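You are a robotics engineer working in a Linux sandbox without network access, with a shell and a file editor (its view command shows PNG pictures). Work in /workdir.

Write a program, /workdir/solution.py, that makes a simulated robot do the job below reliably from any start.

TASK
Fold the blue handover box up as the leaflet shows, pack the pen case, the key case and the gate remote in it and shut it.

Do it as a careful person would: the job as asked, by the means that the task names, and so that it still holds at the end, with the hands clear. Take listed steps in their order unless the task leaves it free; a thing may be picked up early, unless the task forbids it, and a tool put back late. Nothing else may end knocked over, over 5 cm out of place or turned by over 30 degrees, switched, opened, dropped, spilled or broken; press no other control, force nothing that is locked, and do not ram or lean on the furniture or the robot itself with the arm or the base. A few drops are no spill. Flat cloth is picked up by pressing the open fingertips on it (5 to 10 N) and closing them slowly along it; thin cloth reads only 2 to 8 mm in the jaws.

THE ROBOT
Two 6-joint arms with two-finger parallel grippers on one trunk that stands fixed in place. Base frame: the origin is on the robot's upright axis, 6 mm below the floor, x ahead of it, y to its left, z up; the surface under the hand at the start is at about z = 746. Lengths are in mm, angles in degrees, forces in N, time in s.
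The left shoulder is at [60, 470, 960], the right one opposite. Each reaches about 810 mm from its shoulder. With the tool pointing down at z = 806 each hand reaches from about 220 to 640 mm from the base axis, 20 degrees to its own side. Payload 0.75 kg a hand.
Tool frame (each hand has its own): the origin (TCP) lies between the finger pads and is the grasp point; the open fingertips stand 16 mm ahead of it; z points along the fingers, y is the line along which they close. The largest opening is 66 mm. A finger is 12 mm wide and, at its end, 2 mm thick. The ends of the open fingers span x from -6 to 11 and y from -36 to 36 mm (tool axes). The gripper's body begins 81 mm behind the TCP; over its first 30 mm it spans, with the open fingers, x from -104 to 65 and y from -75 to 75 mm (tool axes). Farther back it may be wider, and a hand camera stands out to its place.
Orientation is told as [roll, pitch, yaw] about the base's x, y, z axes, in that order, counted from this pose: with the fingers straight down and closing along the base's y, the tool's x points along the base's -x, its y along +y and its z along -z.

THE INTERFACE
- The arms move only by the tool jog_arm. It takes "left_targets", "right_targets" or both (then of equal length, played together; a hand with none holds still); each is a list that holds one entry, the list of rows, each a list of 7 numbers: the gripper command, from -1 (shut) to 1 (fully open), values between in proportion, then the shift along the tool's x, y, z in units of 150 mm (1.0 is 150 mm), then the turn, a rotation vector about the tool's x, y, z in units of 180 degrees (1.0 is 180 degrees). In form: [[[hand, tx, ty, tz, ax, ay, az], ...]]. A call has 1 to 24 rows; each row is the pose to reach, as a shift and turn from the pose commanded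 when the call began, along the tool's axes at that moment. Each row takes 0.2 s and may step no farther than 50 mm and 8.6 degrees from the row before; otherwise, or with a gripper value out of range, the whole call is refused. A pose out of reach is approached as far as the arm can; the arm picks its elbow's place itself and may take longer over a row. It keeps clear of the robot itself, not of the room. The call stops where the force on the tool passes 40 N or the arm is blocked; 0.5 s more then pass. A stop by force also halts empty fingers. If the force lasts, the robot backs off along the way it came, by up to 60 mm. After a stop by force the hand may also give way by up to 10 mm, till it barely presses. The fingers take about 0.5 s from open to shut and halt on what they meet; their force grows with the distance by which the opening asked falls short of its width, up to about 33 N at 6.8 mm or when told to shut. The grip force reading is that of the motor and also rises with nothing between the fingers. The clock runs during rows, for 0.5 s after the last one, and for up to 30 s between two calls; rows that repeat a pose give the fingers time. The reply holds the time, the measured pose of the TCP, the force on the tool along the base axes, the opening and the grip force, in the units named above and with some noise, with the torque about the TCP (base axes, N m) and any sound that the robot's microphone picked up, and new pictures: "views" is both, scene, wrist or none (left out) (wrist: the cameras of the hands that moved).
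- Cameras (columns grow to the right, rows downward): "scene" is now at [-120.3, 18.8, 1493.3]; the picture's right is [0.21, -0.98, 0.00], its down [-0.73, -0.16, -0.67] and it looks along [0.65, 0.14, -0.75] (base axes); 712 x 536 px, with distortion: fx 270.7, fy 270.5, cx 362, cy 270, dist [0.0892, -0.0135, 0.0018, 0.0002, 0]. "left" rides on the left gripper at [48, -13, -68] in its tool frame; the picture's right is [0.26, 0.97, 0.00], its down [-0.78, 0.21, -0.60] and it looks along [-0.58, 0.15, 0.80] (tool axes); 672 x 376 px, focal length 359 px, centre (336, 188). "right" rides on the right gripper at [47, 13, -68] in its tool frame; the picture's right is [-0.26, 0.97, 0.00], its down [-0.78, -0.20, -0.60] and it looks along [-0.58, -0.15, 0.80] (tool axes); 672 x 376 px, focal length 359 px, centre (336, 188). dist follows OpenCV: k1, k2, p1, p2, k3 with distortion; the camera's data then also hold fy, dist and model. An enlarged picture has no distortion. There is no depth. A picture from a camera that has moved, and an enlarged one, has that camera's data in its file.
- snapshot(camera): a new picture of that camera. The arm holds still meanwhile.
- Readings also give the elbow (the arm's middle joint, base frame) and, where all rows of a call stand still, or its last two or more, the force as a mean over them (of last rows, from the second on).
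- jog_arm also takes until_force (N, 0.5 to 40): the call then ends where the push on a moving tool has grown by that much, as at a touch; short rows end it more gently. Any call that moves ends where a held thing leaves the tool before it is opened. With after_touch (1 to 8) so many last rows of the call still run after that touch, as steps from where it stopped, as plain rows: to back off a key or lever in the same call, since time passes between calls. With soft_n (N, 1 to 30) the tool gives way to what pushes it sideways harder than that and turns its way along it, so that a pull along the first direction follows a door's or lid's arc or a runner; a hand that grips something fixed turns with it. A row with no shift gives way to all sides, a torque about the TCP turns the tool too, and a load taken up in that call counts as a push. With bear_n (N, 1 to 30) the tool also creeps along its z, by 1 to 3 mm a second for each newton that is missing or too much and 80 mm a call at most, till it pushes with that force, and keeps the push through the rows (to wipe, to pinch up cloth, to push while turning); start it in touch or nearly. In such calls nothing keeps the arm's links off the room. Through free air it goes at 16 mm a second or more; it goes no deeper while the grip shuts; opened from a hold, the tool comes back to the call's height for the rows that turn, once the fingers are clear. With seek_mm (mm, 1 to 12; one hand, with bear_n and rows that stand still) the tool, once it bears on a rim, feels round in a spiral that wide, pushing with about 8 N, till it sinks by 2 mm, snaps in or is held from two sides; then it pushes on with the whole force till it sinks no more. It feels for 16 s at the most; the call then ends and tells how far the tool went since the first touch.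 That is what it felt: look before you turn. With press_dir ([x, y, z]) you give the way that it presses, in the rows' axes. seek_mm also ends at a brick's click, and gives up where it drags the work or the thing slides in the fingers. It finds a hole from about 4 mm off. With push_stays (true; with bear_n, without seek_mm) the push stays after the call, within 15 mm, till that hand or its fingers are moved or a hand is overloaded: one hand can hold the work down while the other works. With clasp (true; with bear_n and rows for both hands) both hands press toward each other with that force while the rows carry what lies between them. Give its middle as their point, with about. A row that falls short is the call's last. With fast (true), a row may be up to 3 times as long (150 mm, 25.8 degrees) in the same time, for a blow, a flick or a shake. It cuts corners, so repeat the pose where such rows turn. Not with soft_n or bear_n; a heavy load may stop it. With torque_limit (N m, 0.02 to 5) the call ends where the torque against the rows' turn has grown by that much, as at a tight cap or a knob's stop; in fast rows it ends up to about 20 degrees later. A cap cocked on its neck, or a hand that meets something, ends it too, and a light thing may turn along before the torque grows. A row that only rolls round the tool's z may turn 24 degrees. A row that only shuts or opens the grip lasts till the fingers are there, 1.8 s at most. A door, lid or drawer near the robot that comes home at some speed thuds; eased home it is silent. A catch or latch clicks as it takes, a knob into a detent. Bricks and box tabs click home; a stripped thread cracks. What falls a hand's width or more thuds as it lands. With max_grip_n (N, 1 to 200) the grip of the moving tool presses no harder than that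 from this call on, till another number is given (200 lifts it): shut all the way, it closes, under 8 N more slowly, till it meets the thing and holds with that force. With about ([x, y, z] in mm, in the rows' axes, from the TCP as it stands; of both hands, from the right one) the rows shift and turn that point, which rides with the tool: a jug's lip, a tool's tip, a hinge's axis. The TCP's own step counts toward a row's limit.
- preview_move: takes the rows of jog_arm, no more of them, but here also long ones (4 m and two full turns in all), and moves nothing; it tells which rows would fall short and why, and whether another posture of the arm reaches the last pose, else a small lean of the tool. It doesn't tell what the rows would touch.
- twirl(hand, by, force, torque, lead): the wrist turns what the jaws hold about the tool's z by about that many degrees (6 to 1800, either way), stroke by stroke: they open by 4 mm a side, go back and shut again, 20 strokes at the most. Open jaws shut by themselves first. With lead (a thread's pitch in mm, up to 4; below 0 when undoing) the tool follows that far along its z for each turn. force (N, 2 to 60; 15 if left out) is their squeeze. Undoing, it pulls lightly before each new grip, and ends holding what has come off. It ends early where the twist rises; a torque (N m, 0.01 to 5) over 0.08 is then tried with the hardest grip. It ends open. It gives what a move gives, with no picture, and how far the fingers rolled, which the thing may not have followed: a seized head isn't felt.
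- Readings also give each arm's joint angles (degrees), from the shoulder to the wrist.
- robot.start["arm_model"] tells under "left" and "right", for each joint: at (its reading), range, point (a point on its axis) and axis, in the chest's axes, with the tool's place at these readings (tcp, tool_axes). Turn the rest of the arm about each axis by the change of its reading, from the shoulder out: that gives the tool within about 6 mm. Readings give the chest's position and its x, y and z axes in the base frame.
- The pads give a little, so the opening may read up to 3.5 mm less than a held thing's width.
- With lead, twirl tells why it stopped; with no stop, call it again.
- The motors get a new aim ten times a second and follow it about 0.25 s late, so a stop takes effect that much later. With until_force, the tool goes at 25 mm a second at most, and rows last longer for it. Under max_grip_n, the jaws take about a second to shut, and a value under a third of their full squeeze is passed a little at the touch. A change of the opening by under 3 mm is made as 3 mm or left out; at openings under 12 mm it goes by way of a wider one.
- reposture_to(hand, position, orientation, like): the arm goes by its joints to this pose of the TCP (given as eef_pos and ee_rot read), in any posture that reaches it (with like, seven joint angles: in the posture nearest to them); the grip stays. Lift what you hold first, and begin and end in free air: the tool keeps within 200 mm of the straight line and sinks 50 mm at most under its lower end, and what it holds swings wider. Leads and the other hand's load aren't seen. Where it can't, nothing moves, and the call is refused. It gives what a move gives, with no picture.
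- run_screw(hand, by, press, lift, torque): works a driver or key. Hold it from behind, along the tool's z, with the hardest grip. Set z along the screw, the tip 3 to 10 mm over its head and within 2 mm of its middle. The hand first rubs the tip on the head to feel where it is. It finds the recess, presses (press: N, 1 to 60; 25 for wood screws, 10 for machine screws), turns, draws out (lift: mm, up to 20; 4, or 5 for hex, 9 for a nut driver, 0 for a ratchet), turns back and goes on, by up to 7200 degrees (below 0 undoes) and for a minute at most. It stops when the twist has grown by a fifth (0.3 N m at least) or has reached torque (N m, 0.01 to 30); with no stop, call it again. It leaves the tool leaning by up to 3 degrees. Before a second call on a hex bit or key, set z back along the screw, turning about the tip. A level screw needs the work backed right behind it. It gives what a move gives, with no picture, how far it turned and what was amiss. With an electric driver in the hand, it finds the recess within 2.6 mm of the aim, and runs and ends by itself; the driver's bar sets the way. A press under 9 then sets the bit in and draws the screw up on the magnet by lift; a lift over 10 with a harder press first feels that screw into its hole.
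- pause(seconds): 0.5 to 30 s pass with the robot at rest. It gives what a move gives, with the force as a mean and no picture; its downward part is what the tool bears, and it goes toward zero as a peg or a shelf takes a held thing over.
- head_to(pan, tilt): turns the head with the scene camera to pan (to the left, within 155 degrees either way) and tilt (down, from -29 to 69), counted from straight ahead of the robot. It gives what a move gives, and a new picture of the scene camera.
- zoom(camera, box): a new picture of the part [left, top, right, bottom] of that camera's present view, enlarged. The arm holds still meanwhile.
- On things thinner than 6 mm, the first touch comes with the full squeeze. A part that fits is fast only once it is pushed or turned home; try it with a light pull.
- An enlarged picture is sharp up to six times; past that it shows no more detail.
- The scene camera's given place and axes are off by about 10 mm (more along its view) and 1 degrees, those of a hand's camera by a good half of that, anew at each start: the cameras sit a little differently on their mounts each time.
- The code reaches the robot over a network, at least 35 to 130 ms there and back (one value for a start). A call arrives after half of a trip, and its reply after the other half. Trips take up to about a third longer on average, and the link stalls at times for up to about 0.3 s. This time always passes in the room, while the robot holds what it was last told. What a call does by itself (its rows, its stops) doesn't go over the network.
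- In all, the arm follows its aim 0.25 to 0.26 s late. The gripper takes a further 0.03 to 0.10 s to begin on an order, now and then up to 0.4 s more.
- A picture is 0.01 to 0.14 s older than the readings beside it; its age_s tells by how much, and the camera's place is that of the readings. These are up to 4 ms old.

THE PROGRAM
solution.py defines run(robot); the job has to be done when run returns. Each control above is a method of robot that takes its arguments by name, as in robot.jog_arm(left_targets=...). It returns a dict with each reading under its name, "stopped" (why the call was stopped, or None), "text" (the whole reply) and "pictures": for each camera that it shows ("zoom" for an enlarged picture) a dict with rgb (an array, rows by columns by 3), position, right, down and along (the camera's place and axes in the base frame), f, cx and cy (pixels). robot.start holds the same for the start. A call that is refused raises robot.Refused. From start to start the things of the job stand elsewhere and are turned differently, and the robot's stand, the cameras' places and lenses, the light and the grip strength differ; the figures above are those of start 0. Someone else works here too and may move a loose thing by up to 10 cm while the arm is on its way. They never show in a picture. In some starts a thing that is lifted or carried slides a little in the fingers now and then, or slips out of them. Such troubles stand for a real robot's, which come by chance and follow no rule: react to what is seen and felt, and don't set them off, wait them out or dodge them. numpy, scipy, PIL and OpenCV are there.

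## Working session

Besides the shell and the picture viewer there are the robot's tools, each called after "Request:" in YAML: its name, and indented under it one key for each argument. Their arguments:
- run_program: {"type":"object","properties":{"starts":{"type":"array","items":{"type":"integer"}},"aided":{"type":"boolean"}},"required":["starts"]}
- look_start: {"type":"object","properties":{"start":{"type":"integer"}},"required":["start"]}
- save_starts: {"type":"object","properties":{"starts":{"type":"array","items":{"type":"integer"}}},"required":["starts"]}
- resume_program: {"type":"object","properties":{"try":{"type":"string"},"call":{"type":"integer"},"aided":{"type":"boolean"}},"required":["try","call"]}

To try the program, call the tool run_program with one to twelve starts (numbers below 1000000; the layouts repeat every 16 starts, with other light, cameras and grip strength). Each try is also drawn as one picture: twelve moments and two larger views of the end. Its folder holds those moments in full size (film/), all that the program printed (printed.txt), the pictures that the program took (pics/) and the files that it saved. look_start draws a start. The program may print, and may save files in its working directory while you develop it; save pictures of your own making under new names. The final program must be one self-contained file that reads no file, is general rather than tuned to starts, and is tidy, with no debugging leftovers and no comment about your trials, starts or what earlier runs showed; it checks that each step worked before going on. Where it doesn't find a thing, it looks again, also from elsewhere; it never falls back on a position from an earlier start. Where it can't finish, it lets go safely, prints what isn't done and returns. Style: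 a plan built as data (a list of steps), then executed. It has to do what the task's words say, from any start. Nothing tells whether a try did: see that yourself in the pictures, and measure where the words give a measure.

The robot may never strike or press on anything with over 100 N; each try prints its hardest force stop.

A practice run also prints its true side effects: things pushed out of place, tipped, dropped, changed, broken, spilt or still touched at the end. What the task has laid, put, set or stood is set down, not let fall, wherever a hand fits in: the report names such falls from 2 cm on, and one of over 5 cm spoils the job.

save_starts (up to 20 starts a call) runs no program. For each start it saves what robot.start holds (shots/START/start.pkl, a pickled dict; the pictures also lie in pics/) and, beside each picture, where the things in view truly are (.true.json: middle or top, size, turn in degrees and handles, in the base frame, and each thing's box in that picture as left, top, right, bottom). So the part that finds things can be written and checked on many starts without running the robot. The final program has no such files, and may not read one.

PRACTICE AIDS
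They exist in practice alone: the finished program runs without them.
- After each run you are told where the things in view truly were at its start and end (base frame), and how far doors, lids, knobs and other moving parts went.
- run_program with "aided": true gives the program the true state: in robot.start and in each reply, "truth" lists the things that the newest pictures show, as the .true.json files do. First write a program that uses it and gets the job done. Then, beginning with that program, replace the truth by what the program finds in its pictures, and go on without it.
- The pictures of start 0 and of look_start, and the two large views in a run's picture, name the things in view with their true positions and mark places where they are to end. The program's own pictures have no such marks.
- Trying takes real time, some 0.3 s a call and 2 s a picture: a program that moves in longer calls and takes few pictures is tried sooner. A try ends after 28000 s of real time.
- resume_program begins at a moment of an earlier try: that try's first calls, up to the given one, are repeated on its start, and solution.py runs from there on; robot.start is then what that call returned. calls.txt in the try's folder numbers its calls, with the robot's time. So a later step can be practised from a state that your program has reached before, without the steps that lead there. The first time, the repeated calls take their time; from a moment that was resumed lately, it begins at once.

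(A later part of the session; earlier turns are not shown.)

View /workdir/pics/m.png

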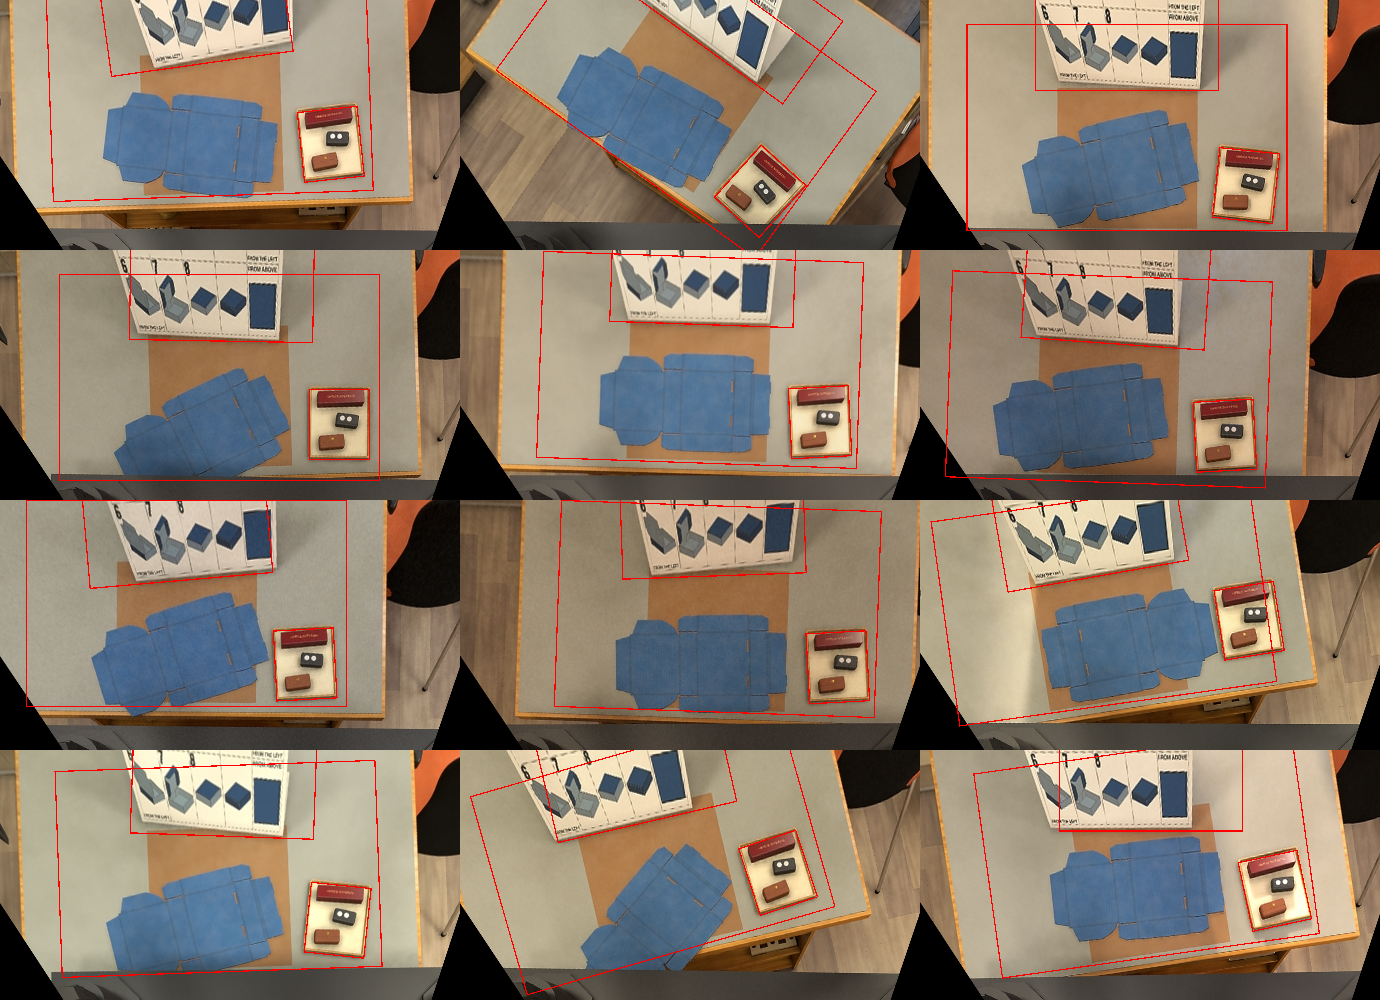

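```bash
cd /workdir && wc -l src/*.py dev/*.py && cat src/a_geom.py src/b_arm.py
```

```text
   132 src/a_geom.py
   322 src/b_arm.py
   140 src/c_box.py
   269 src/d_vision.py
   209 src/e_cell.py
   139 src/f_fold.py
   116 dev/dbg.py
    10 dev/exp.py
    30 dev/exp_anchor.py
    31 dev/exp_back.py
    31 dev/exp_close.py
    27 dev/exp_couple.py
    30 dev/exp_front.py
    29 dev/exp_lift.py
    20 dev/exp_roll.py
    20 dev/exp_tuck.py
    27 dev/exp_wings.py
    55 dev/fingerfit.py
    66 dev/flatfit.py
    36 dev/kinfit.py
    50 dev/lib0.py
    19 dev/maps.py
    13 dev/mont.py
    11 dev/off.py
    16 dev/rect.py
    15 dev/servo.py
     7 dev/sim.py
    20 dev/sub.py
     4 dev/trk.py
    16 dev/trk1.py
  1910 total
import itertools
import re

import cv2
import numpy as np
from scipy.ndimage import grey_erosion
from scipy.optimize import least_squares
from scipy.spatial import ConvexHull
from scipy.spatial.transform import Rotation

# ---------------------------------------------------------------- poses

X, Y, Z = np.eye(3)
TOOL_DOWN = np.diag([-1.0, 1.0, -1.0])


def vec(*values):
    return np.array(values, float)


def norm(v):
    return float(np.linalg.norm(v))


def unit(v):
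    v = np.asarray(v, float)
    return v / (np.linalg.norm(v, axis=-1, keepdims=True) + 1e-12)


def sin(degrees):
    return np.sin(np.radians(degrees))


def cos(degrees):
    return np.cos(np.radians(degrees))


def wrap(degrees, period=360.0):
    return (degrees + period / 2) % period - period / 2


def heading(v):
    return float(np.degrees(np.arctan2(v[1], v[0])))


def spin(rotvec):
    """Rotation matrix of a rotation vector in degrees."""
    return cv2.Rodrigues(np.radians(np.asarray(rotvec, float)))[0]


def rotvec_of(R):
    return Rotation.from_matrix(R[:3, :3]).as_rotvec(degrees=True)


def pose(R=np.eye(3), p=(0, 0, 0)):
    T = np.eye(4)
    T[:3, :3], T[:3, 3] = R, p
    return T


def shift(p):
    return pose(p=p)


def inverse(T):
    return pose(T[:3, :3].T, -T[:3, :3].T @ T[:3, 3])


def apply(T, points):
    """Points moved by a pose, or by each of a stack of poses."""
    if T.ndim > 2:
        return points @ T[..., :3, :3].swapaxes(-1, -2) + T[..., None, :3, 3]
    return np.asarray(points, float) @ T[:3, :3].T + T[:3, 3]


def about(point, axis, degrees):
    """Turn about the line through point along axis."""
    R = spin(np.asarray(axis, float) * degrees)
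    return pose(R, point - R @ point)


def small_pose(v):
    """Pose from a shift in mm and a rotation vector in degrees."""
    return pose(spin(v[3:]), v[:3])


def pose_vector(T):
    return np.concatenate([T[:3, 3], rotvec_of(T)])


def blend(A, B, share):
    return A @ small_pose(pose_vector(inverse(A) @ B) * share)


def tool_axes(along, closing):
    """Tool orientation with the fingers along one direction and the jaws closing along another."""
    z = unit(along)
    y = unit(closing - z * np.dot(closing, z))
    return np.stack([np.cross(y, z), y, z], axis=1)


def squared(axes):
    """The rotation matrix nearest to rounded axes."""
    u, _, v = np.linalg.svd(axes)
    return u @ v


def sections(*slices):
    """Corners of a convex solid that is given as slices of (z, x range, y range)."""
    return np.array([(x, y, z) for z, xs, ys in slices for x in xs for y in ys], float)


def block(xs, ys, zs):
    return sections(*[(z, xs, ys) for z in zs])


def rounded(corners, radius):
    """Points on the solid grown by radius."""
    return (np.asarray(corners)[:, None] + radius * unit(block(*[(-1, 0, 1)] * 3))).reshape(-1, 3)


def planes_of(corners):
    return np.unique(ConvexHull(corners).equations.round(4), axis=0)


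def outside(planes, points):
    """About how far each point lies outside the convex solid with these faces."""
    return np.tensordot(planes, np.insert(points, 3, 1, axis=-1), (1, -1)).max(0)


def level(T):
    return pose(spin(Z * heading(T[:3, 0])), T[:3, 3])


# ---------------------------------------------------------------- arms

class Trouble(Exception):
    """A step did not work."""


OPEN = 66.0
TIP = vec(4.7, 0.0, 16.0)
JOINT_LOW = vec(-170, -100, 24, -170, 12, -170)
JOINT_HIGH = vec(170, 67, 170, 170, 122, 170)
# A joint rests short of its command by these weights of [weight, way, way * |load|], in degrees.
LAG_GUESS = np.array([[0, 0.15, 0], [-0.155, 0.25, 0.08], [-0.13, 0.15, 0.13],
                      [-0.3, 0.15, 0], [-0.3, 0.25, 0], [0, 0.2, 0]])
LAG_DOUBT = np.array([[0.01, 0.03, 0.01], [0.04, 0.1, 0.03], [0.05, 0.1, 0.04],
                      [0.2, 0.04, 0.05], [0.2, 0.04, 0.05], [0.01, 0.04, 0.01]])
# Degrees by which each joint gives under one newton metre.
GIVE = vec(0.95, 0.216, 0.22, 3.0, 0.7, 3.0)
# The robot stops at a force reading of 40 N, which includes the joints' friction.
FORCE_CEILING = 32.0


def fingertip(finger, opening):
    """End of one finger's pad (finger is +1 or -1, or 0 for the middle) in the tool frame."""
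    return TIP + Y * finger * opening / 2


def tool_at(point, R, finger=0, opening=0.0):
    """Tool pose with orientation R that puts a fingertip at point."""
    return pose(R, point - R @ fingertip(finger, opening))


# A finger, with y counted from its pad; then the rail, the body and the cameras of a hand.
FINGER = sections((16, (-0.25, 9.73), (0.03, 1.72)), (-16, (-11.58, 16.12), (3.07, 15.6)),
                  (-46, (-23, 23), (6, 23)), (-72, (-23, 23), (8.5, 26)))
BODY = [sections((-72, (-22, 22), (-75, 75)), (-100, (-22, 22), (-75, 75))),
        sections((-90, (-40, 40), (-40, 40)), (-230, (-40, 40), (-40, 40))),
        sections((-100, (-106, -30), (-23, 23)), (-145, (-106, -30), (-23, 23))),
        sections((-64, (40, 69), (-26, 0)), (-92, (40, 69), (-26, 0)))]
FINGER_PLANES, BODY_PLANES = planes_of(FINGER), [planes_of(part) for part in BODY]


class Goal:
    """A tool pose and opening, and the force that one of the fingertips is to exert there."""

    def __init__(self, T, opening, force=(0, 0, 0), finger=0):
        self.T, self.opening = T, opening
        self.wrench = np.concatenate([force, np.cross(T[:3, :3] @ fingertip(finger, opening), force)])


class Arm:
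    """One arm: its kinematics, the errors of its readings, and the lag of its soft joints."""

    def __init__(self, robot, side):
        self.robot, self.side, self.partner = robot, side, None
        model = robot.start["arm_model"][side]
        points = np.array(model["point"]) + robot.start["chest position"]
        self.shoulder = points[1]
        upper = points[3] - points[1]
        self.upper = norm(upper)
        self.crook = heading(vec(upper[2], upper @ unit(np.cross(model["axis"][1], Z)))) - model["at"][1]
        self.fore = norm(points[5] - points[3])
        self.hand = norm(np.subtract(model["tcp"], model["point"][5]))
        self.offsets, self.base = np.zeros(6), np.zeros(3)
        self.reply = robot.start
        self.command = pose(squared(np.transpose(model["tool_axes"])), np.add(model["tcp"], robot.start["chest position"]))
        self.mount = inverse(self.command) @ camera_pose(robot.start["pictures"][side])
        self.signs = np.sign((self.links(self.angles(self.command))[1] * np.delete(model["axis"], 2, axis=0)).sum(1))
        self.aim = self.joints()
        self.way, self.lead, self.trim, self.wrench = np.zeros((4, 6))
        self.grip, self.astray, self.clicks = OPEN, True, 0
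        self.lag = LAG_GUESS.copy()
        self.lag_cov = np.array([np.diag(d ** 2) for d in LAG_DOUBT])

    def links(self, q):
        """Points and axes of the joints, and the tool pose, as the motors reckon them."""
        turn = spin(Z * q[0])
        elbow = self.shoulder + turn @ spin(Y * (q[1] + self.crook)) @ Z * self.upper
        fore = turn @ spin(Y * (q[1] + q[2])) @ spin(Z * q[3])
        wrist = elbow + fore[:, 2] * self.fore
        R = fore @ spin(Y * q[4]) @ spin(Z * q[5])
        points = np.array([self.shoulder, self.shoulder, elbow, wrist, wrist, wrist])
        axes = np.array([Z, turn[:, 1], turn[:, 1], fore[:, 2], fore[:, 1], R[:, 2]])
        return points, axes, pose(R, wrist + R[:, 2] * self.hand)

    def angles(self, T):
        """Inverse of links, for a pose or a stack of poses."""
        reach = T[..., :3, 3] - T[..., :3, 2] * self.hand - self.shoulder
        waist, out, up = np.arctan2(reach[..., 1], reach[..., 0]), np.hypot(reach[..., 0], reach[..., 1]), reach[..., 2]
        bend = np.arccos(np.clip((out ** 2 + up ** 2 - self.upper ** 2 - self.fore ** 2) / (2 * self.upper * self.fore), -1, 1))
        lean = np.arctan2(out, up) - np.arctan2(self.fore * np.sin(bend), self.upper + self.fore * np.cos(bend))
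        xy = (T[..., 0, :3] + 1j * T[..., 1, :3]) * np.exp(-1j * waist)[..., None]
        zx = (T[..., 2, :3] + 1j * xy.real) * np.exp(-1j * (lean + bend))[..., None]
        x, y, z = zx.imag, xy.imag, zx.real
        wrist = np.arctan2(y[..., 2], x[..., 2]), np.arccos(np.clip(z[..., 2], -1, 1)), np.arctan2(z[..., 1], -z[..., 0])
        return np.degrees(np.stack([waist, lean, bend, *wrist], axis=-1)) + self.crook * vec(0, -1, 1, 0, 0, 0)

    def load(self, q):
        """Rough torque of the arm's own weight on each joint, in N m."""
        points, axes, T = self.links(q)
        weights = [(1, 7.8, 0.3 * points[1] + 0.7 * points[2]), (2, 7.2, 0.38 * points[2] + 0.62 * points[3]),
                   (5, 7.2, apply(T, (-8, 0, -108)))]
        torque = np.zeros(6)
        for last, newtons, centre in weights:
            torque[:last + 1] += (np.cross(centre - points, -Z * newtons) * axes).sum(1)[:last + 1] / 1000
        return torque

    def joints(self):
        """The joint readings, made finer by the reading of the tool's place."""
        q = self.signs * np.delete(self.reply[self.side + "_joint angles"], 2)
        points, axes, T = self.links(q)
        J = np.radians(np.cross(axes, T[:3, 3] - points))
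        return q + J @ np.linalg.solve(J.T @ J + 6 * np.eye(3), self.reply[self.side + "_eef_pos"] - T[:3, 3])

    def reposture(self, T):
        """Go to a pose by the joints; afterwards the commanded pose is known exactly."""
        turn = Rotation.from_matrix(T[:3, :3] @ TOOL_DOWN).as_euler("xyz", degrees=True)
        like = np.insert(self.signs * self.angles(T), 2, 0)
        self.hear(self.robot.reposture_to(hand=self.side, position=T[:3, 3].tolist(), orientation=turn.tolist(), like=like.tolist()))
        self.command, self.aim = T, self.joints()
        self.way, self.trim, self.wrench = np.zeros((3, 6))
        self.lead, self.astray = self.angles(T) - self.aim, False

    def true_pose(self, q):
        return shift(self.base) @ self.links(q + self.offsets)[2]

    def solve(self, T):
        return self.angles(shift(-self.base) @ T) - self.offsets

    def margin(self, T):
        """Degrees by which the joints stay inside their range at this pose, or at each of a stack of poses."""
        q = self.solve(T)
        return np.minimum(q - JOINT_LOW, JOINT_HIGH - q).min(-1)

    def clearance(self, points, T, opening=None):
        """How far the hand stays from these points at this pose; without an opening, the fingers do not count."""
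        local = apply(inverse(T), points) * (1, np.sign(self.shoulder[1]), 1)
        gaps = [outside(planes, local) for planes in BODY_PLANES]
        if opening is not None:
            gaps.append(outside(FINGER_PLANES, np.column_stack([local[:, 0], np.abs(local[:, 1]) - opening / 2, local[:, 2]])))
        return np.min(gaps, initial=99.0)

    def hand_parts(self, T, opening):
        """Corners of the convex parts of the hand at this pose, the two fingers first."""
        fingers = [(FINGER + Y * opening / 2) * (1, finger, 1) for finger in (1, -1)]
        return [apply(T, part * (1, np.sign(self.shoulder[1]), 1)) for part in fingers + BODY]

    def solids(self):
        """Corners of the convex parts of the hand and the arm as they stand."""
        joints = self.links(self.joints() + self.offsets)[0] + self.base
        return self.hand_parts(self.tool, self.opening) + [rounded(joints[1:3], 42), rounded(joints[2:4], 42)]

    @property
    def tool(self):
        return self.true_pose(self.joints())

    @property
    def target(self):
        return self.true_pose(self.aim)

    @property
    def opening(self):
        return self.reply[self.side + "_opening"]

    @property
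    def force(self):
        return np.array(self.reply[self.side + "_contact_force"])

    def tip(self, finger=0):
        return apply(self.tool, fingertip(finger, self.opening))

    def lag_terms(self, q, effort=0.0):
        weight = self.load(q)
        return np.stack([weight, self.way, self.way * np.abs(weight - effort)], axis=1)

    def learn_lag(self):
        """Refine the lag model from where a move through free air came to rest."""
        q = self.joints()
        terms, lags = self.lag_terms(q), self.angles(self.command) - q
        for j in np.flatnonzero(np.abs(self.way) > 0.99):
            gain = self.lag_cov[j] @ terms[j] / (terms[j] @ self.lag_cov[j] @ terms[j] + 0.12 ** 2)
            self.lag[j] += gain * np.clip(lags[j] - self.lag[j] @ terms[j], -0.6, 0.6)
            self.lag_cov[j] -= np.outer(gain, terms[j] @ self.lag_cov[j])

    def steps_along(self, goals, pace, turn):
        """Joint angles, opening and wrench, row by row, along straight lines through goals."""
        steps, T, grip, wrench = [], self.target, self.grip, self.wrench
        for goal in goals:
            if self.margin(goal.T) < min(-5, self.margin(T) - 1):
                raise Trouble(f"the {self.side} arm cannot reach its next pose")
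            move = pose_vector(inverse(T) @ goal.T)
            count = max(1, int(np.ceil(max(norm(move[:3]) / pace, norm(move[3:]) / turn))))
            for share in np.arange(1, count + 1) / count:
                steps.append((self.solve(blend(T, goal.T, share)), grip + (goal.opening - grip) * share,
                              wrench + (goal.wrench - wrench) * share))
            T, grip, wrench = goal.T, goal.opening, goal.wrench
        return steps

    def advance(self, step):
        """Move the commanded pose on by a row, ahead of the joints by their lag and give. Returns the lead still owed."""
        q, self.grip, self.wrench = step
        self.way, self.aim = np.clip(self.way + (q - self.aim) / 0.08, -1, 1), q
        points, axes, T = self.links(q)
        levers = np.hstack([np.cross(axes, T[:3, 3] - points), axes]) / 1000
        effort = levers @ self.wrench
        lags = self.lag * self.lag_terms(q, effort)
        friction = lags[:, 1:].sum(1)
        felt = np.linalg.lstsq(levers, friction / GIVE, rcond=0.01)[0][:3]
        share = max([0.0] + [s for s in np.linspace(0, 1, 11) if norm(self.wrench[:3] + s * felt) < FORCE_CEILING])
        lead = lags[:, 0] + share * friction + GIVE * effort + self.trim
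        self.lead = self.lead + (lead - self.lead) / max(1.0, np.abs(lead - self.lead).max() / 0.8)
        self.command = self.links(q + self.lead)[2]
        return np.abs(lead - self.lead).max()

    def recover(self):
        """After a stop, reckon the commanded pose from the force on the tool."""
        self.aim, self.astray = self.joints(), True
        self.way, self.trim, self.wrench = np.zeros((3, 6))
        points, axes, T = self.links(self.aim)
        effort = -np.cross(axes, T[:3, 3] - points) @ self.force / 1000 - axes @ self.reply[self.side + "_torque"]
        self.lead = (self.lag[:, 0] * self.load(self.aim) + GIVE * effort) * (1, 1, 1, 0, 0, 0)
        self.command = self.links(self.aim + self.lead)[2]

    def resume(self):
        """Take up again the push that a stop of the other arm has cancelled."""
        step = self.aim, self.grip, self.wrench
        self.recover()
        if step[2].any():
            self.play([step] * 2)

    def hear(self, reply):
        self.reply = self.partner.reply = reply
        self.clicks += str(reply.get("heard")).count("click")

    def hold(self, seconds):
        self.hear(self.robot.pause(seconds=seconds))

    def play(self, steps, **options):
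        """Run steps. A stop is trouble, unless something has merely left the jaws."""
        steps = list(steps)
        while steps:
            rows, sent, origin = [], [], inverse(self.command)
            length = 24 if len(steps) > 32 or len(steps) < 23 else len(steps) - 9
            while steps and len(rows) < length:
                sent.append(steps[0])
                if self.advance(steps[0]) < 0.01 or len(steps) > 1:
                    steps.pop(0)
                move = pose_vector(origin @ self.command)
                rows.append([float(np.clip(2 * self.grip / OPEN - 1, -1, 1)), *(move[:3] / 150).tolist(), *(move[3:] / 180).tolist()])
            self.hear(self.robot.jog_arm(**{self.side + "_targets": [rows]}, **options))
            servo_log(self, options)  #DEV
            if self.reply["stopped"] or re.search("commanded pose|out of reach", self.reply["text"]):
                slip = re.search(r"row (\d+).*left the tool", self.reply["text"])
                self.recover()
                if not slip:
                    self.partner.recover()
                    raise Trouble(f"the {self.side} arm was stopped")
                self.partner.resume()
                steps = sent[min(int(slip[1]), len(sent)) - 1:] + steps

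    def follow(self, goals, pace=8.0, turn=4.0, **options):
        self.play(self.steps_along(goals, pace, turn), **options)

    def move(self, T, opening=None, pace=8.0, turn=4.0, **options):
        self.follow([Goal(T, self.grip if opening is None else opening)], pace, turn, **options)

    def jaws(self, opening, rows=2, **options):
        self.play([(self.aim, opening, self.wrench)] * rows, **options)

    def raised(self, T, height):
        """The pose lifted till the whole hand is at this height or more, and drawn in where the arm is too short for that."""
        T = shift(Z * max(0.0, height - np.vstack(self.hand_parts(T, OPEN))[:, 2].min())) @ T
        while self.solve(T)[2] < JOINT_LOW[2]:
            T = shift(-3 * unit((T[:3, 3] - T[:3, 2] * self.hand - self.shoulder) * (1, 1, 0))) @ T
        return self.true_pose(np.minimum(self.solve(T), JOINT_HIGH + 4))

    def route(self, goal, height, count):
        """Poses from above where the hand is to above goal, with the joints turning evenly."""
        ends = [self.solve(self.raised(T, height)) for T in (self.target, goal)]
        return [self.raised(self.true_pose(q), height) for q in np.linspace(*ends, count + 1)]

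    def swing(self, goal, opening, height):
        """Go to goal through free air, with the whole hand at this height or more on the way."""
        if self.margin(goal) < -5:
            raise Trouble(f"the {self.side} arm cannot reach its next pose")
        self.trim, self.wrench = np.zeros((2, 6))
        if self.astray or np.abs(self.aim - self.joints()).max() > 40:
            self.move(self.raised(self.target, height + 10), pace=15)
            self.reposture(self.links(self.aim)[2])
        fine = self.route(goal, height, 20)
        moves = [pose_vector(inverse(a) @ b) for a, b in zip(fine, fine[1:])]
        count = 1 + int(20 * max(max(norm(m[:3]) / 36, norm(m[3:]) / 6.5) for m in moves))
        steps = self.steps_along([Goal(fine[0], self.grip)], 25, 6)
        steps += [(self.solve(T), grip, self.wrench)
                  for T, grip in zip(self.route(goal, height, count), np.linspace(self.grip, opening, count + 1))][1:]
        count = 2 + int(norm(pose_vector(inverse(goal) @ fine[-1]) * (1, 1, 1, 5, 5, 5)) / 16)
        steps += [(self.solve(blend(fine[-1], goal, sin(90 * share))), opening, self.wrench) for share in np.arange(1, count + 1) / count]
        self.play(steps + steps[-1:])
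        self.learn_lag()

    def unload(self):
        """Take the push off the fingertips where they are, so that nothing jerks when they leave."""
        here = self.tool
        self.follow([Goal(here, self.grip, Z * self.wrench[2] * share) for share in (0.8, 0.8, 0.3, 0.3, 0, 0)])

    def withdraw(self, distance, opening=None):
        """Draw the hand back along its fingers."""
        self.move(self.raised(self.target @ shift(-Z * distance), 0), opening, pace=12)

    def settle(self, within=1.5, tries=4):
        """Lean on the command till the tool is within so many millimetres of its target."""
        for _ in range(tries):
            miss = pose_vector(inverse(self.target) @ self.tool)
            print('   settle', self.side, miss) if VERBOSE else 0  #DEV
            if norm(miss[:3]) < within and norm(miss[3:]) < within / 2:
                return
            short = self.aim - self.joints()
            against = short * self.way < -0.08
            self.way = np.where(against, np.sign(short) * 0.5, self.way)
            self.trim = self.trim + np.where(against, 0, np.clip(short, -2, 2))
            self.jaws(self.grip, rows=1)
```

```bash
cd /workdir && cat src/c_box.py src/e_cell.py
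```

```text
# ---------------------------------------------------------------- the box
# Box frame: origin in the middle of the floor panel, y toward the lid, z up.

CARD = 3.0
SIDE_X, WALL_Y, EAR_Y, WING_X = 94.0, 79.0, 75.5, 89.7
SIDE_H, WALL_H, TOP_W, INNER_H, LID_L, WING_H, FLAP_H = 50.8, 51.5, 6.7, 48.6, 147.9, 42.8, 42.8


def mirrored(half):
    return half + [(-x, y) for x, y in reversed(half)]


def blank_panels():
    """name: (parent, a point on the crease, the crease's axis, outline), all on the flat blank."""
    panels = {
        "floor": (None, None, None, mirrored([(94, -79), (94, 79)])),
        "front": ("floor", (0, -79), -X, mirrored([(95.7, -130.5), (95.7, -79)])),
        "top": ("front", (0, -130.5), -X, mirrored([(90.8, -137.2), (91, -130.5)])),
        "inner": ("top", (0, -137.2), -X, mirrored([(33.8, -185.8), (36.2, -188.8), (67.3, -188.8),
                                                    (69.4, -185.8), (88.2, -185.8), (90.8, -137.2)])),
        "back": ("floor", (0, 79), X, mirrored([(94.3, 79), (94.3, 130.5)])),
        "lid": ("back", (0, 130.5), X, mirrored([(90, 130.5), (90, 278.4)])),
        "flap": ("lid", (0, 278.4), X, mirrored([(84.9, 278.4), (73.2, 321.2)])),
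    }
    for s in (-1, 1):
        def outline(*points):
            return [(s * x, y) for x, y in points][::s]

        panels["side", s] = ("floor", (s * SIDE_X, 0), -s * Y, outline((94, -75.7), (144.8, -75.7), (144.8, 75.7), (94, 75.7)))
        panels["front ear", s] = (("side", s), (0, -EAR_Y), -X,
                                  outline((97, -75.5), (97, -135.5), (133, -135.5), (142.9, -115.3), (142.9, -75.5)))
        panels["back ear", s] = (("side", s), (0, EAR_Y), X,
                                 outline((142.9, 75.5), (142.9, 114.2), (133, 134), (97, 134), (97, 75.5)))
        panels["wing", s] = ("lid", (s * WING_X, 0), -s * Y,
                             outline((90, 136.6), (98, 138.4), (106.2, 143.8), (114.5, 152.6), (122.9, 165.1),
                                     (132.5, 183.3), (132.5, 254.9), (90, 271.6)))
    return panels


PANELS = blank_panels()
NAMES = list(PANELS)
OUTLINES = [np.array(p[3], np.float32) for p in PANELS.values()]
SLOTS = [np.array([(s * 33.5, -74.9), (s * 33.5, -70.3), (s * 70, -70.3), (s * 70, -74.9)][::s], np.float32) for s in (-1, 1)]


def panel_map():
    """Which panel lies at each half millimetre of the flat blank (-1 for none)."""
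    chart = np.full((1200, 800), -1, np.int32)
    for index, outline in list(enumerate(OUTLINES)) + [(-1, slot) for slot in SLOTS]:
        cv2.fillPoly(chart, [np.round((outline + 200) * 2).astype(np.int32)], index)
    return chart


PANEL_MAP = panel_map()


def panel_at(points):
    cells = np.clip(np.round((points[..., :2] + 200) * 2), 0, (799, 1199)).astype(int)
    return PANEL_MAP[cells[..., 1], cells[..., 0]]


def edge_samples():
    """Samples along the outlines: panel, whether the card is cut there, place, and outward direction."""
    samples = []
    for index, outline in list(enumerate(OUTLINES)) + [(0, slot) for slot in SLOTS]:
        for a, b in zip(outline, np.roll(outline, -1, axis=0)):
            count = int(norm(b - a) / 3)
            out = unit(vec(b[1] - a[1], a[0] - b[0]))
            for share in (np.arange(count) + 0.5) / max(count, 1):
                point = a + (b - a) * share
                samples.append((index, panel_at(point + out) < 0, *point, 0, *out, 0))
    samples = np.array(samples)
    return samples[:, 0].astype(int), samples[:, 1] > 0, samples[:, 2:5], samples[:, 5:]


EDGE_PANEL, EDGE_CUT, EDGE_POINT, EDGE_OUT = edge_samples()


def face_points(outline):
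    """Points all over a panel, its rim included."""
    rim = [np.linspace(a, b, 2 + int(norm(b - a) / 3)) for a, b in zip(outline, np.roll(outline, -1, axis=0))]
    grid = np.mgrid[-150:150:4, -190:324:4].reshape(2, -1).T.astype(float)
    inside = grid[[cv2.pointPolygonTest(outline, tuple(point), False) > 0 for point in grid]]
    return np.pad(np.vstack(rim + [inside]), ((0, 0), (0, 1)))


FACE_POINTS = [face_points(outline) for outline in OUTLINES]


def carried_by(name):
    """Indices of the panels that move with this panel's crease."""
    return [NAMES.index(name)] + [i for child in NAMES if PANELS[child][0] == name for i in carried_by(child)]


class Box:
    """Pose of the box and the angles of its creases."""

    def __init__(self, T, folds=None):
        self.T = T
        self.folds = dict(folds or dict.fromkeys(NAMES[1:], 0.0))

    def folded(self, changes):
        return Box(self.T, {**self.folds, **changes})

    def at(self, x, y, z):
        return apply(self.T, (x, y, z))

    def frames(self):
        """For each panel, the pose that takes flat blank coordinates to the room."""
        frames = {"floor": self.T}
        for name in NAMES[1:]:
            parent, point, axis, _ = PANELS[name]
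            frames[name] = frames[parent] @ about(vec(*point, 0), axis, self.folds[name])
        return frames

    def solids(self):
        """Corners of each panel in the box's frame."""
        frames = Box(np.eye(4), self.folds).frames().values()
        return [apply(T, np.pad(outline, ((0, 0), (0, 1)))) for T, outline in zip(frames, OUTLINES)]

    def points(self, without=()):
        """Points all over the card, but for the panels with these indices."""
        return np.vstack([apply(T, FACE_POINTS[index]) for index, T in enumerate(self.frames().values()) if index not in without])

    def raised_points(self, without=()):
        """Points all over the card that stands up from the table."""
        points = self.points(without)
        return points[points[:, 2] > self.T[2, 3] + 2.5]

    def cast(self, eye, rays):
        """First panel that each ray from eye meets (-1 for none), and how many ray lengths away."""
        panel, depth = np.full(len(rays), -1), np.full(len(rays), np.inf)
        for index, T in enumerate(self.frames().values()):
            origin, way = apply(inverse(T), eye), rays @ T[:3, :3]
            along = (np.sign(origin[2]) * CARD / 2 - origin[2]) / (way[:, 2] + 1e-9)
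            hit = (along > 0) & (along < depth) & (panel_at(origin + way * along[:, None]) == index)
            panel[hit], depth[hit] = index, along[hit]
        return panel, depth


# ---------------------------------------------------------------- the work place

TABLE_GUESS = 742.0
MAT = block((-210, 210), (-210, 210), (0,))
TABLE_ROUND_MAT = block((-218, 400), (-480, 480), (-50, 50))
TRAY_FLOOR = 5.0
TRAY_RIM = [block(xs, ys, (TRAY_FLOOR, 10)) for s in (-1, 1) for xs, ys in (((84 * s, 90 * s), (-105, 105)), ((-90, 90), (99 * s, 105 * s)))]
# What the hands and the box keep clear of. The robot's own plate is given from between its shoulders.
LOADED_TRAY = block((-90, 90), (-105, 105), (-50, 24))
LEAFLET_STAND = sections((-50, (-25, 300), (-275, 275)), (275, (95, 300), (-275, 275)))
ROBOT_PLATE = block((-400, 128), (-700, 700), (-185, -95))


class Cell:
    """The robot, and what it knows of the things on the table."""

    def __init__(self, robot):
        self.robot = robot
        self.arms = self.left, self.right = Arm(robot, "left"), Arm(robot, "right")
        self.left.partner, self.right.partner = self.right, self.left
        self.head = robot.start["pictures"]["scene"]
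        self.head_pose = camera_pose(self.head)
        self.table = TABLE_GUESS
        self.box = Box(shift((425, 100, TABLE_GUESS)))
        self.white = self.table_top = self.tray = self.hold = None
        self.obstacles = {}

    def head_view(self, picture):
        view = View(picture, self.head_pose)
        view.hide(self.left.solids() + self.right.solids())
        return view

    def overview(self):
        return self.head_view(self.robot.snapshot(camera="scene")["pictures"]["scene"])

    def close_up(self, points):
        """Enlarged picture from the head that holds all these points."""
        pixels = View(self.head, self.head_pose).project(points)
        size = self.head["rgb"].shape[1::-1]
        corners = np.clip([pixels.min(0) - 7, pixels.max(0) + 8], 0, size)
        return self.head_view(self.robot.zoom(camera="scene", box=[int(v) for v in corners.ravel()])["pictures"]["zoom"])

    def hand_view(self, arm):
        return View(self.robot.snapshot(camera=arm.side)["pictures"][arm.side], arm.tool @ arm.mount)

    def free_arms(self):
        return [arm for arm in self.arms if not self.hold or arm is not self.hold.arm]

    def room(self, points):
        """How far these points, or each set in a stack of them, stay from the things round the box."""
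        return np.min([np.full(points.shape[:-2], 99.0)] + [outside(planes, points).min(-1) for planes in self.obstacles.values()], axis=0)

    def go(self, arm, goal, opening, least=30):
        """Swing an arm to goal, as low as the box and the things round it allow, but this far above the table."""
        card = self.box.raised_points()[::3]

        def gap(height):
            return min(min(arm.clearance(card, T, OPEN) - 12, self.room(np.vstack(arm.hand_parts(T, OPEN))))
                       for T in arm.route(goal, height, 16))

        arm.swing(goal, opening, max(self.table + np.arange(least, 300, 25), key=lambda height: min(8, gap(height)) - height / 50))

    def park(self, *arms):
        """Take arms up and to their own sides, out of the head's view."""
        for arm in arms:
            rest = pose(TOOL_DOWN, arm.shoulder + vec(250, np.sign(arm.shoulder[1]) * 60, 110))
            if norm((rest - arm.target)[:3, 3]) > 60:
                self.go(arm, rest, OPEN, 70)

    def sight_blank(self):
        """Pose of the flat blank as the head sees it."""
        T = find_box(self.overview(), self.box, 600)
        if T is None:
            raise Trouble("the flat blank is not in view")
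        view = self.close_up(apply(T, EDGE_POINT))
        view.T = inverse(T) @ self.head_pose
        if fit_camera(view) is None:
            raise Trouble("the blank's outline does not fit")
        return self.head_pose @ inverse(view.T)

    def box_view(self, loose):
        spread = self.box.folded({name: angles[0] for name, angles in loose.items()})
        return self.close_up(apply(self.box.T, np.vstack(self.box.solids() + spread.solids())))

    def look(self, loose=None):
        """Bring the model of the box up to date: as things are, then with the hands away, then searching all round."""
        loose = loose or {}
        for attempt in range(3):
            if attempt:
                self.park(*self.free_arms())
            if attempt == 2:
                found = find_box(self.overview(), self.box, 300)
                self.box.T = self.box.T if found is None else found
            view = self.box_view(loose)
            box = track(view, self.box, loose)
            seen = Edges(view, box).agree(110) and all(Edges(view, box, carried_by(name)).agree(12) for name in loose)
            looked(self, view, box, loose, seen)  #DEV
            if seen:
                self.box = box
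                return
        raise Trouble("the box does not look as it should")

    def angle(self, name, low, high):
        """Look, and tell the angle of a crease that may be anywhere in this range."""
        self.look({name: (low, high)})
        return self.box.folds[name]

    def check_box(self):
        """Make sure that the box still lies where it did."""
        view = self.box_view({})
        box = track(view, self.box, {})
        edges, moved = Edges(view, box), norm(pose_vector(inverse(self.box.T) @ box.T))
        looked(self, view, box, None, edges.agree(0) and moved < 3)  #DEV
        if len(edges.points) > 110 and (moved > 3 or not edges.agree(0)):
            raise Trouble("the box was moved")


def find_the_blank(cell):
    """Find the flat blank, and take the table's height and the head's tilt from it."""
    cell.park(*cell.arms)
    for pan, tilt in ((8, 48), (30, 48), (-15, 48)):
        cell.head = cell.robot.head_to(pan=pan, tilt=tilt)["pictures"]["scene"]
        cell.head_pose = camera_pose(cell.head)
        try:
            T = cell.sight_blank()
        except Trouble:
            continue
        cell.box = Box(level(T))
        cell.head_pose = cell.box.T @ inverse(T) @ cell.head_pose
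        cell.table = T[2, 3] - CARD / 2
        return
    raise Trouble("the flat blank was not found")


def map_the_table(cell):
    """Find the mat under the box, the foot of the leaflet's stand behind it, and the tray."""
    cell.park(*cell.free_arms())
    centre = cell.box.at(0, 0, -CARD / 2)
    view = cell.close_up(block((210, 800), (-480, 620), (cell.table,)))
    around = view.from_above(view.rgb, centre - (150, 500, 0), (200, 70), 5).reshape(-1, 3)
    cell.white = np.median(around[(np.ptp(around, axis=1) < 0.33 * around.max(1)) & (around.max(1) > 80)], axis=0)
    hue, saturation, brightness = view.colours(cell.white)
    brown = (hue > 21) & (hue < 50) & (saturation > 0.25)
    pale = ~brown & (view.card < 0.3) & (brightness > 0.65)
    mat_score, mat = outline_fit(view, 1.0 * brown - pale, [MAT], centre, 220, 5.0, range(-50, 40, 2), 20)
    tray_score, tray = outline_fit(view, 2.0 * brown - 1, TRAY_RIM, mat[:3, 3], 560, 3.0, range(0, 180, 3), 6)
    print('map', round(mat_score, 2), mat[:2, 3], round(heading(mat[:, 0])), round(tray_score, 2), tray[:2, 3], round(heading(tray[:, 0])))  #DEV
    if mat_score < 0.2 or tray_score < 0.3:
        raise Trouble("the mat or the tray was not found")
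    grid = np.insert(np.mgrid[60:232:4, -192:193:4].T, 2, 0, axis=2)
    covered = np.maximum(view.sample(pale.astype(np.float32), view.project(apply(mat, grid)), 0), grid[..., 0] > 210)
    beyond = grid[cv2.morphologyEx(covered, cv2.MORPH_OPEN, np.ones((3, 3))) > 0.5]
    foot, turn = max(((beyond @ spin(Z * turn)[:, 0]).min(), turn) for turn in range(-15, 16))
    print('stand', foot, turn)  #DEV
    chest = shift(np.mean([arm.shoulder + arm.base for arm in cell.arms], axis=0))
    cell.tray, cell.table_top = tray, planes_of(apply(mat, TABLE_ROUND_MAT))
    cell.obstacles = {"tray": planes_of(apply(tray, LOADED_TRAY)), "plate": planes_of(apply(chest, ROBOT_PLATE)),
                      "stand": planes_of(apply(mat @ pose(spin(Z * turn)) @ shift(X * foot), LEAFLET_STAND))}


def survey_poses(cell, arm):
    """Varied tool poses from which the hand camera sees the blank."""
    centre = cell.box.at(0, 40, 0)
    out = unit((centre - arm.shoulder) * (1, 1, 0))
    across = np.cross(Z, out)
    poses = []
    for lean, cant, yaw, distance in ((0, 0, 0, 380), (20, 20, 60, 330), (50, -15, 130, 340), (20, -20, 90, 300),
                                      (-10, 15, 10, 290), (15, -15, -60, 380), (35, 15, -110, 300)):
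        for extra in range(0, 60, 5):
            R = spin(-across * (lean + extra * 0.4)) @ spin(out * cant) @ spin(Z * (heading(out) + yaw)) @ TOOL_DOWN
            sight = R @ unit(arm.mount[:3, 2] - 0.15 * arm.mount[:3, 1])
            T = pose(R, centre - out * extra * 2 - sight * (distance + 3 * extra) - R @ arm.mount[:3, 3])
            T[2, 3] = max(T[2, 3], cell.table + 130, 990 if T[0, 3] < 280 else 0)
            if arm.margin(T) > 8 and cell.room(np.vstack(arm.hand_parts(T, OPEN))) > 40:
                poses.append(T)
                break
    return poses


def calibrate(cell, side):
    """Find the arm's joint offsets and camera mount from pictures of the flat blank."""
    arm = getattr(cell, side)
    shots = []
    cell.look()
    for T in survey_poses(cell, arm):
        cell.go(arm, T, OPEN, 90)
        shots.append((arm.joints(), cell.hand_view(arm)))
    cell.park(arm)
    cell.check_box()
    arm.mount = mount = fit_mount([view for _, view in shots], arm.mount)
    for _ in range(2):
        fits = []
        for q, view in shots:
            view.T = inverse(cell.box.T) @ arm.true_pose(q) @ arm.mount
            weight = fit_camera(view)
            if weight is not None:
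                fits.append((q, cell.box.T @ view.T, weight))

        def misfit(x):
            arm.offsets, arm.base, arm.mount = x[:6], x[6:9], about(TIP, x[9:], 1) @ mount
            return np.concatenate([x / np.repeat((2.5, 15, 0.2), (6, 3, 3))] + [
                weight @ pose_vector(inverse(T) @ arm.true_pose(q) @ arm.mount) for q, T, weight in fits])

        misses = misfit(least_squares(misfit, np.zeros(12), loss="soft_l1").x)[12:]
    print('calib', side, len(shots), len(fits), arm.offsets, arm.base, np.abs(misses).reshape(-1, 6).max(1))  #DEV
    if len(fits) < 4 or np.median(np.abs(misses)) > 2:
        raise Trouble(f"the {side} hand's pictures of the blank do not agree")
```

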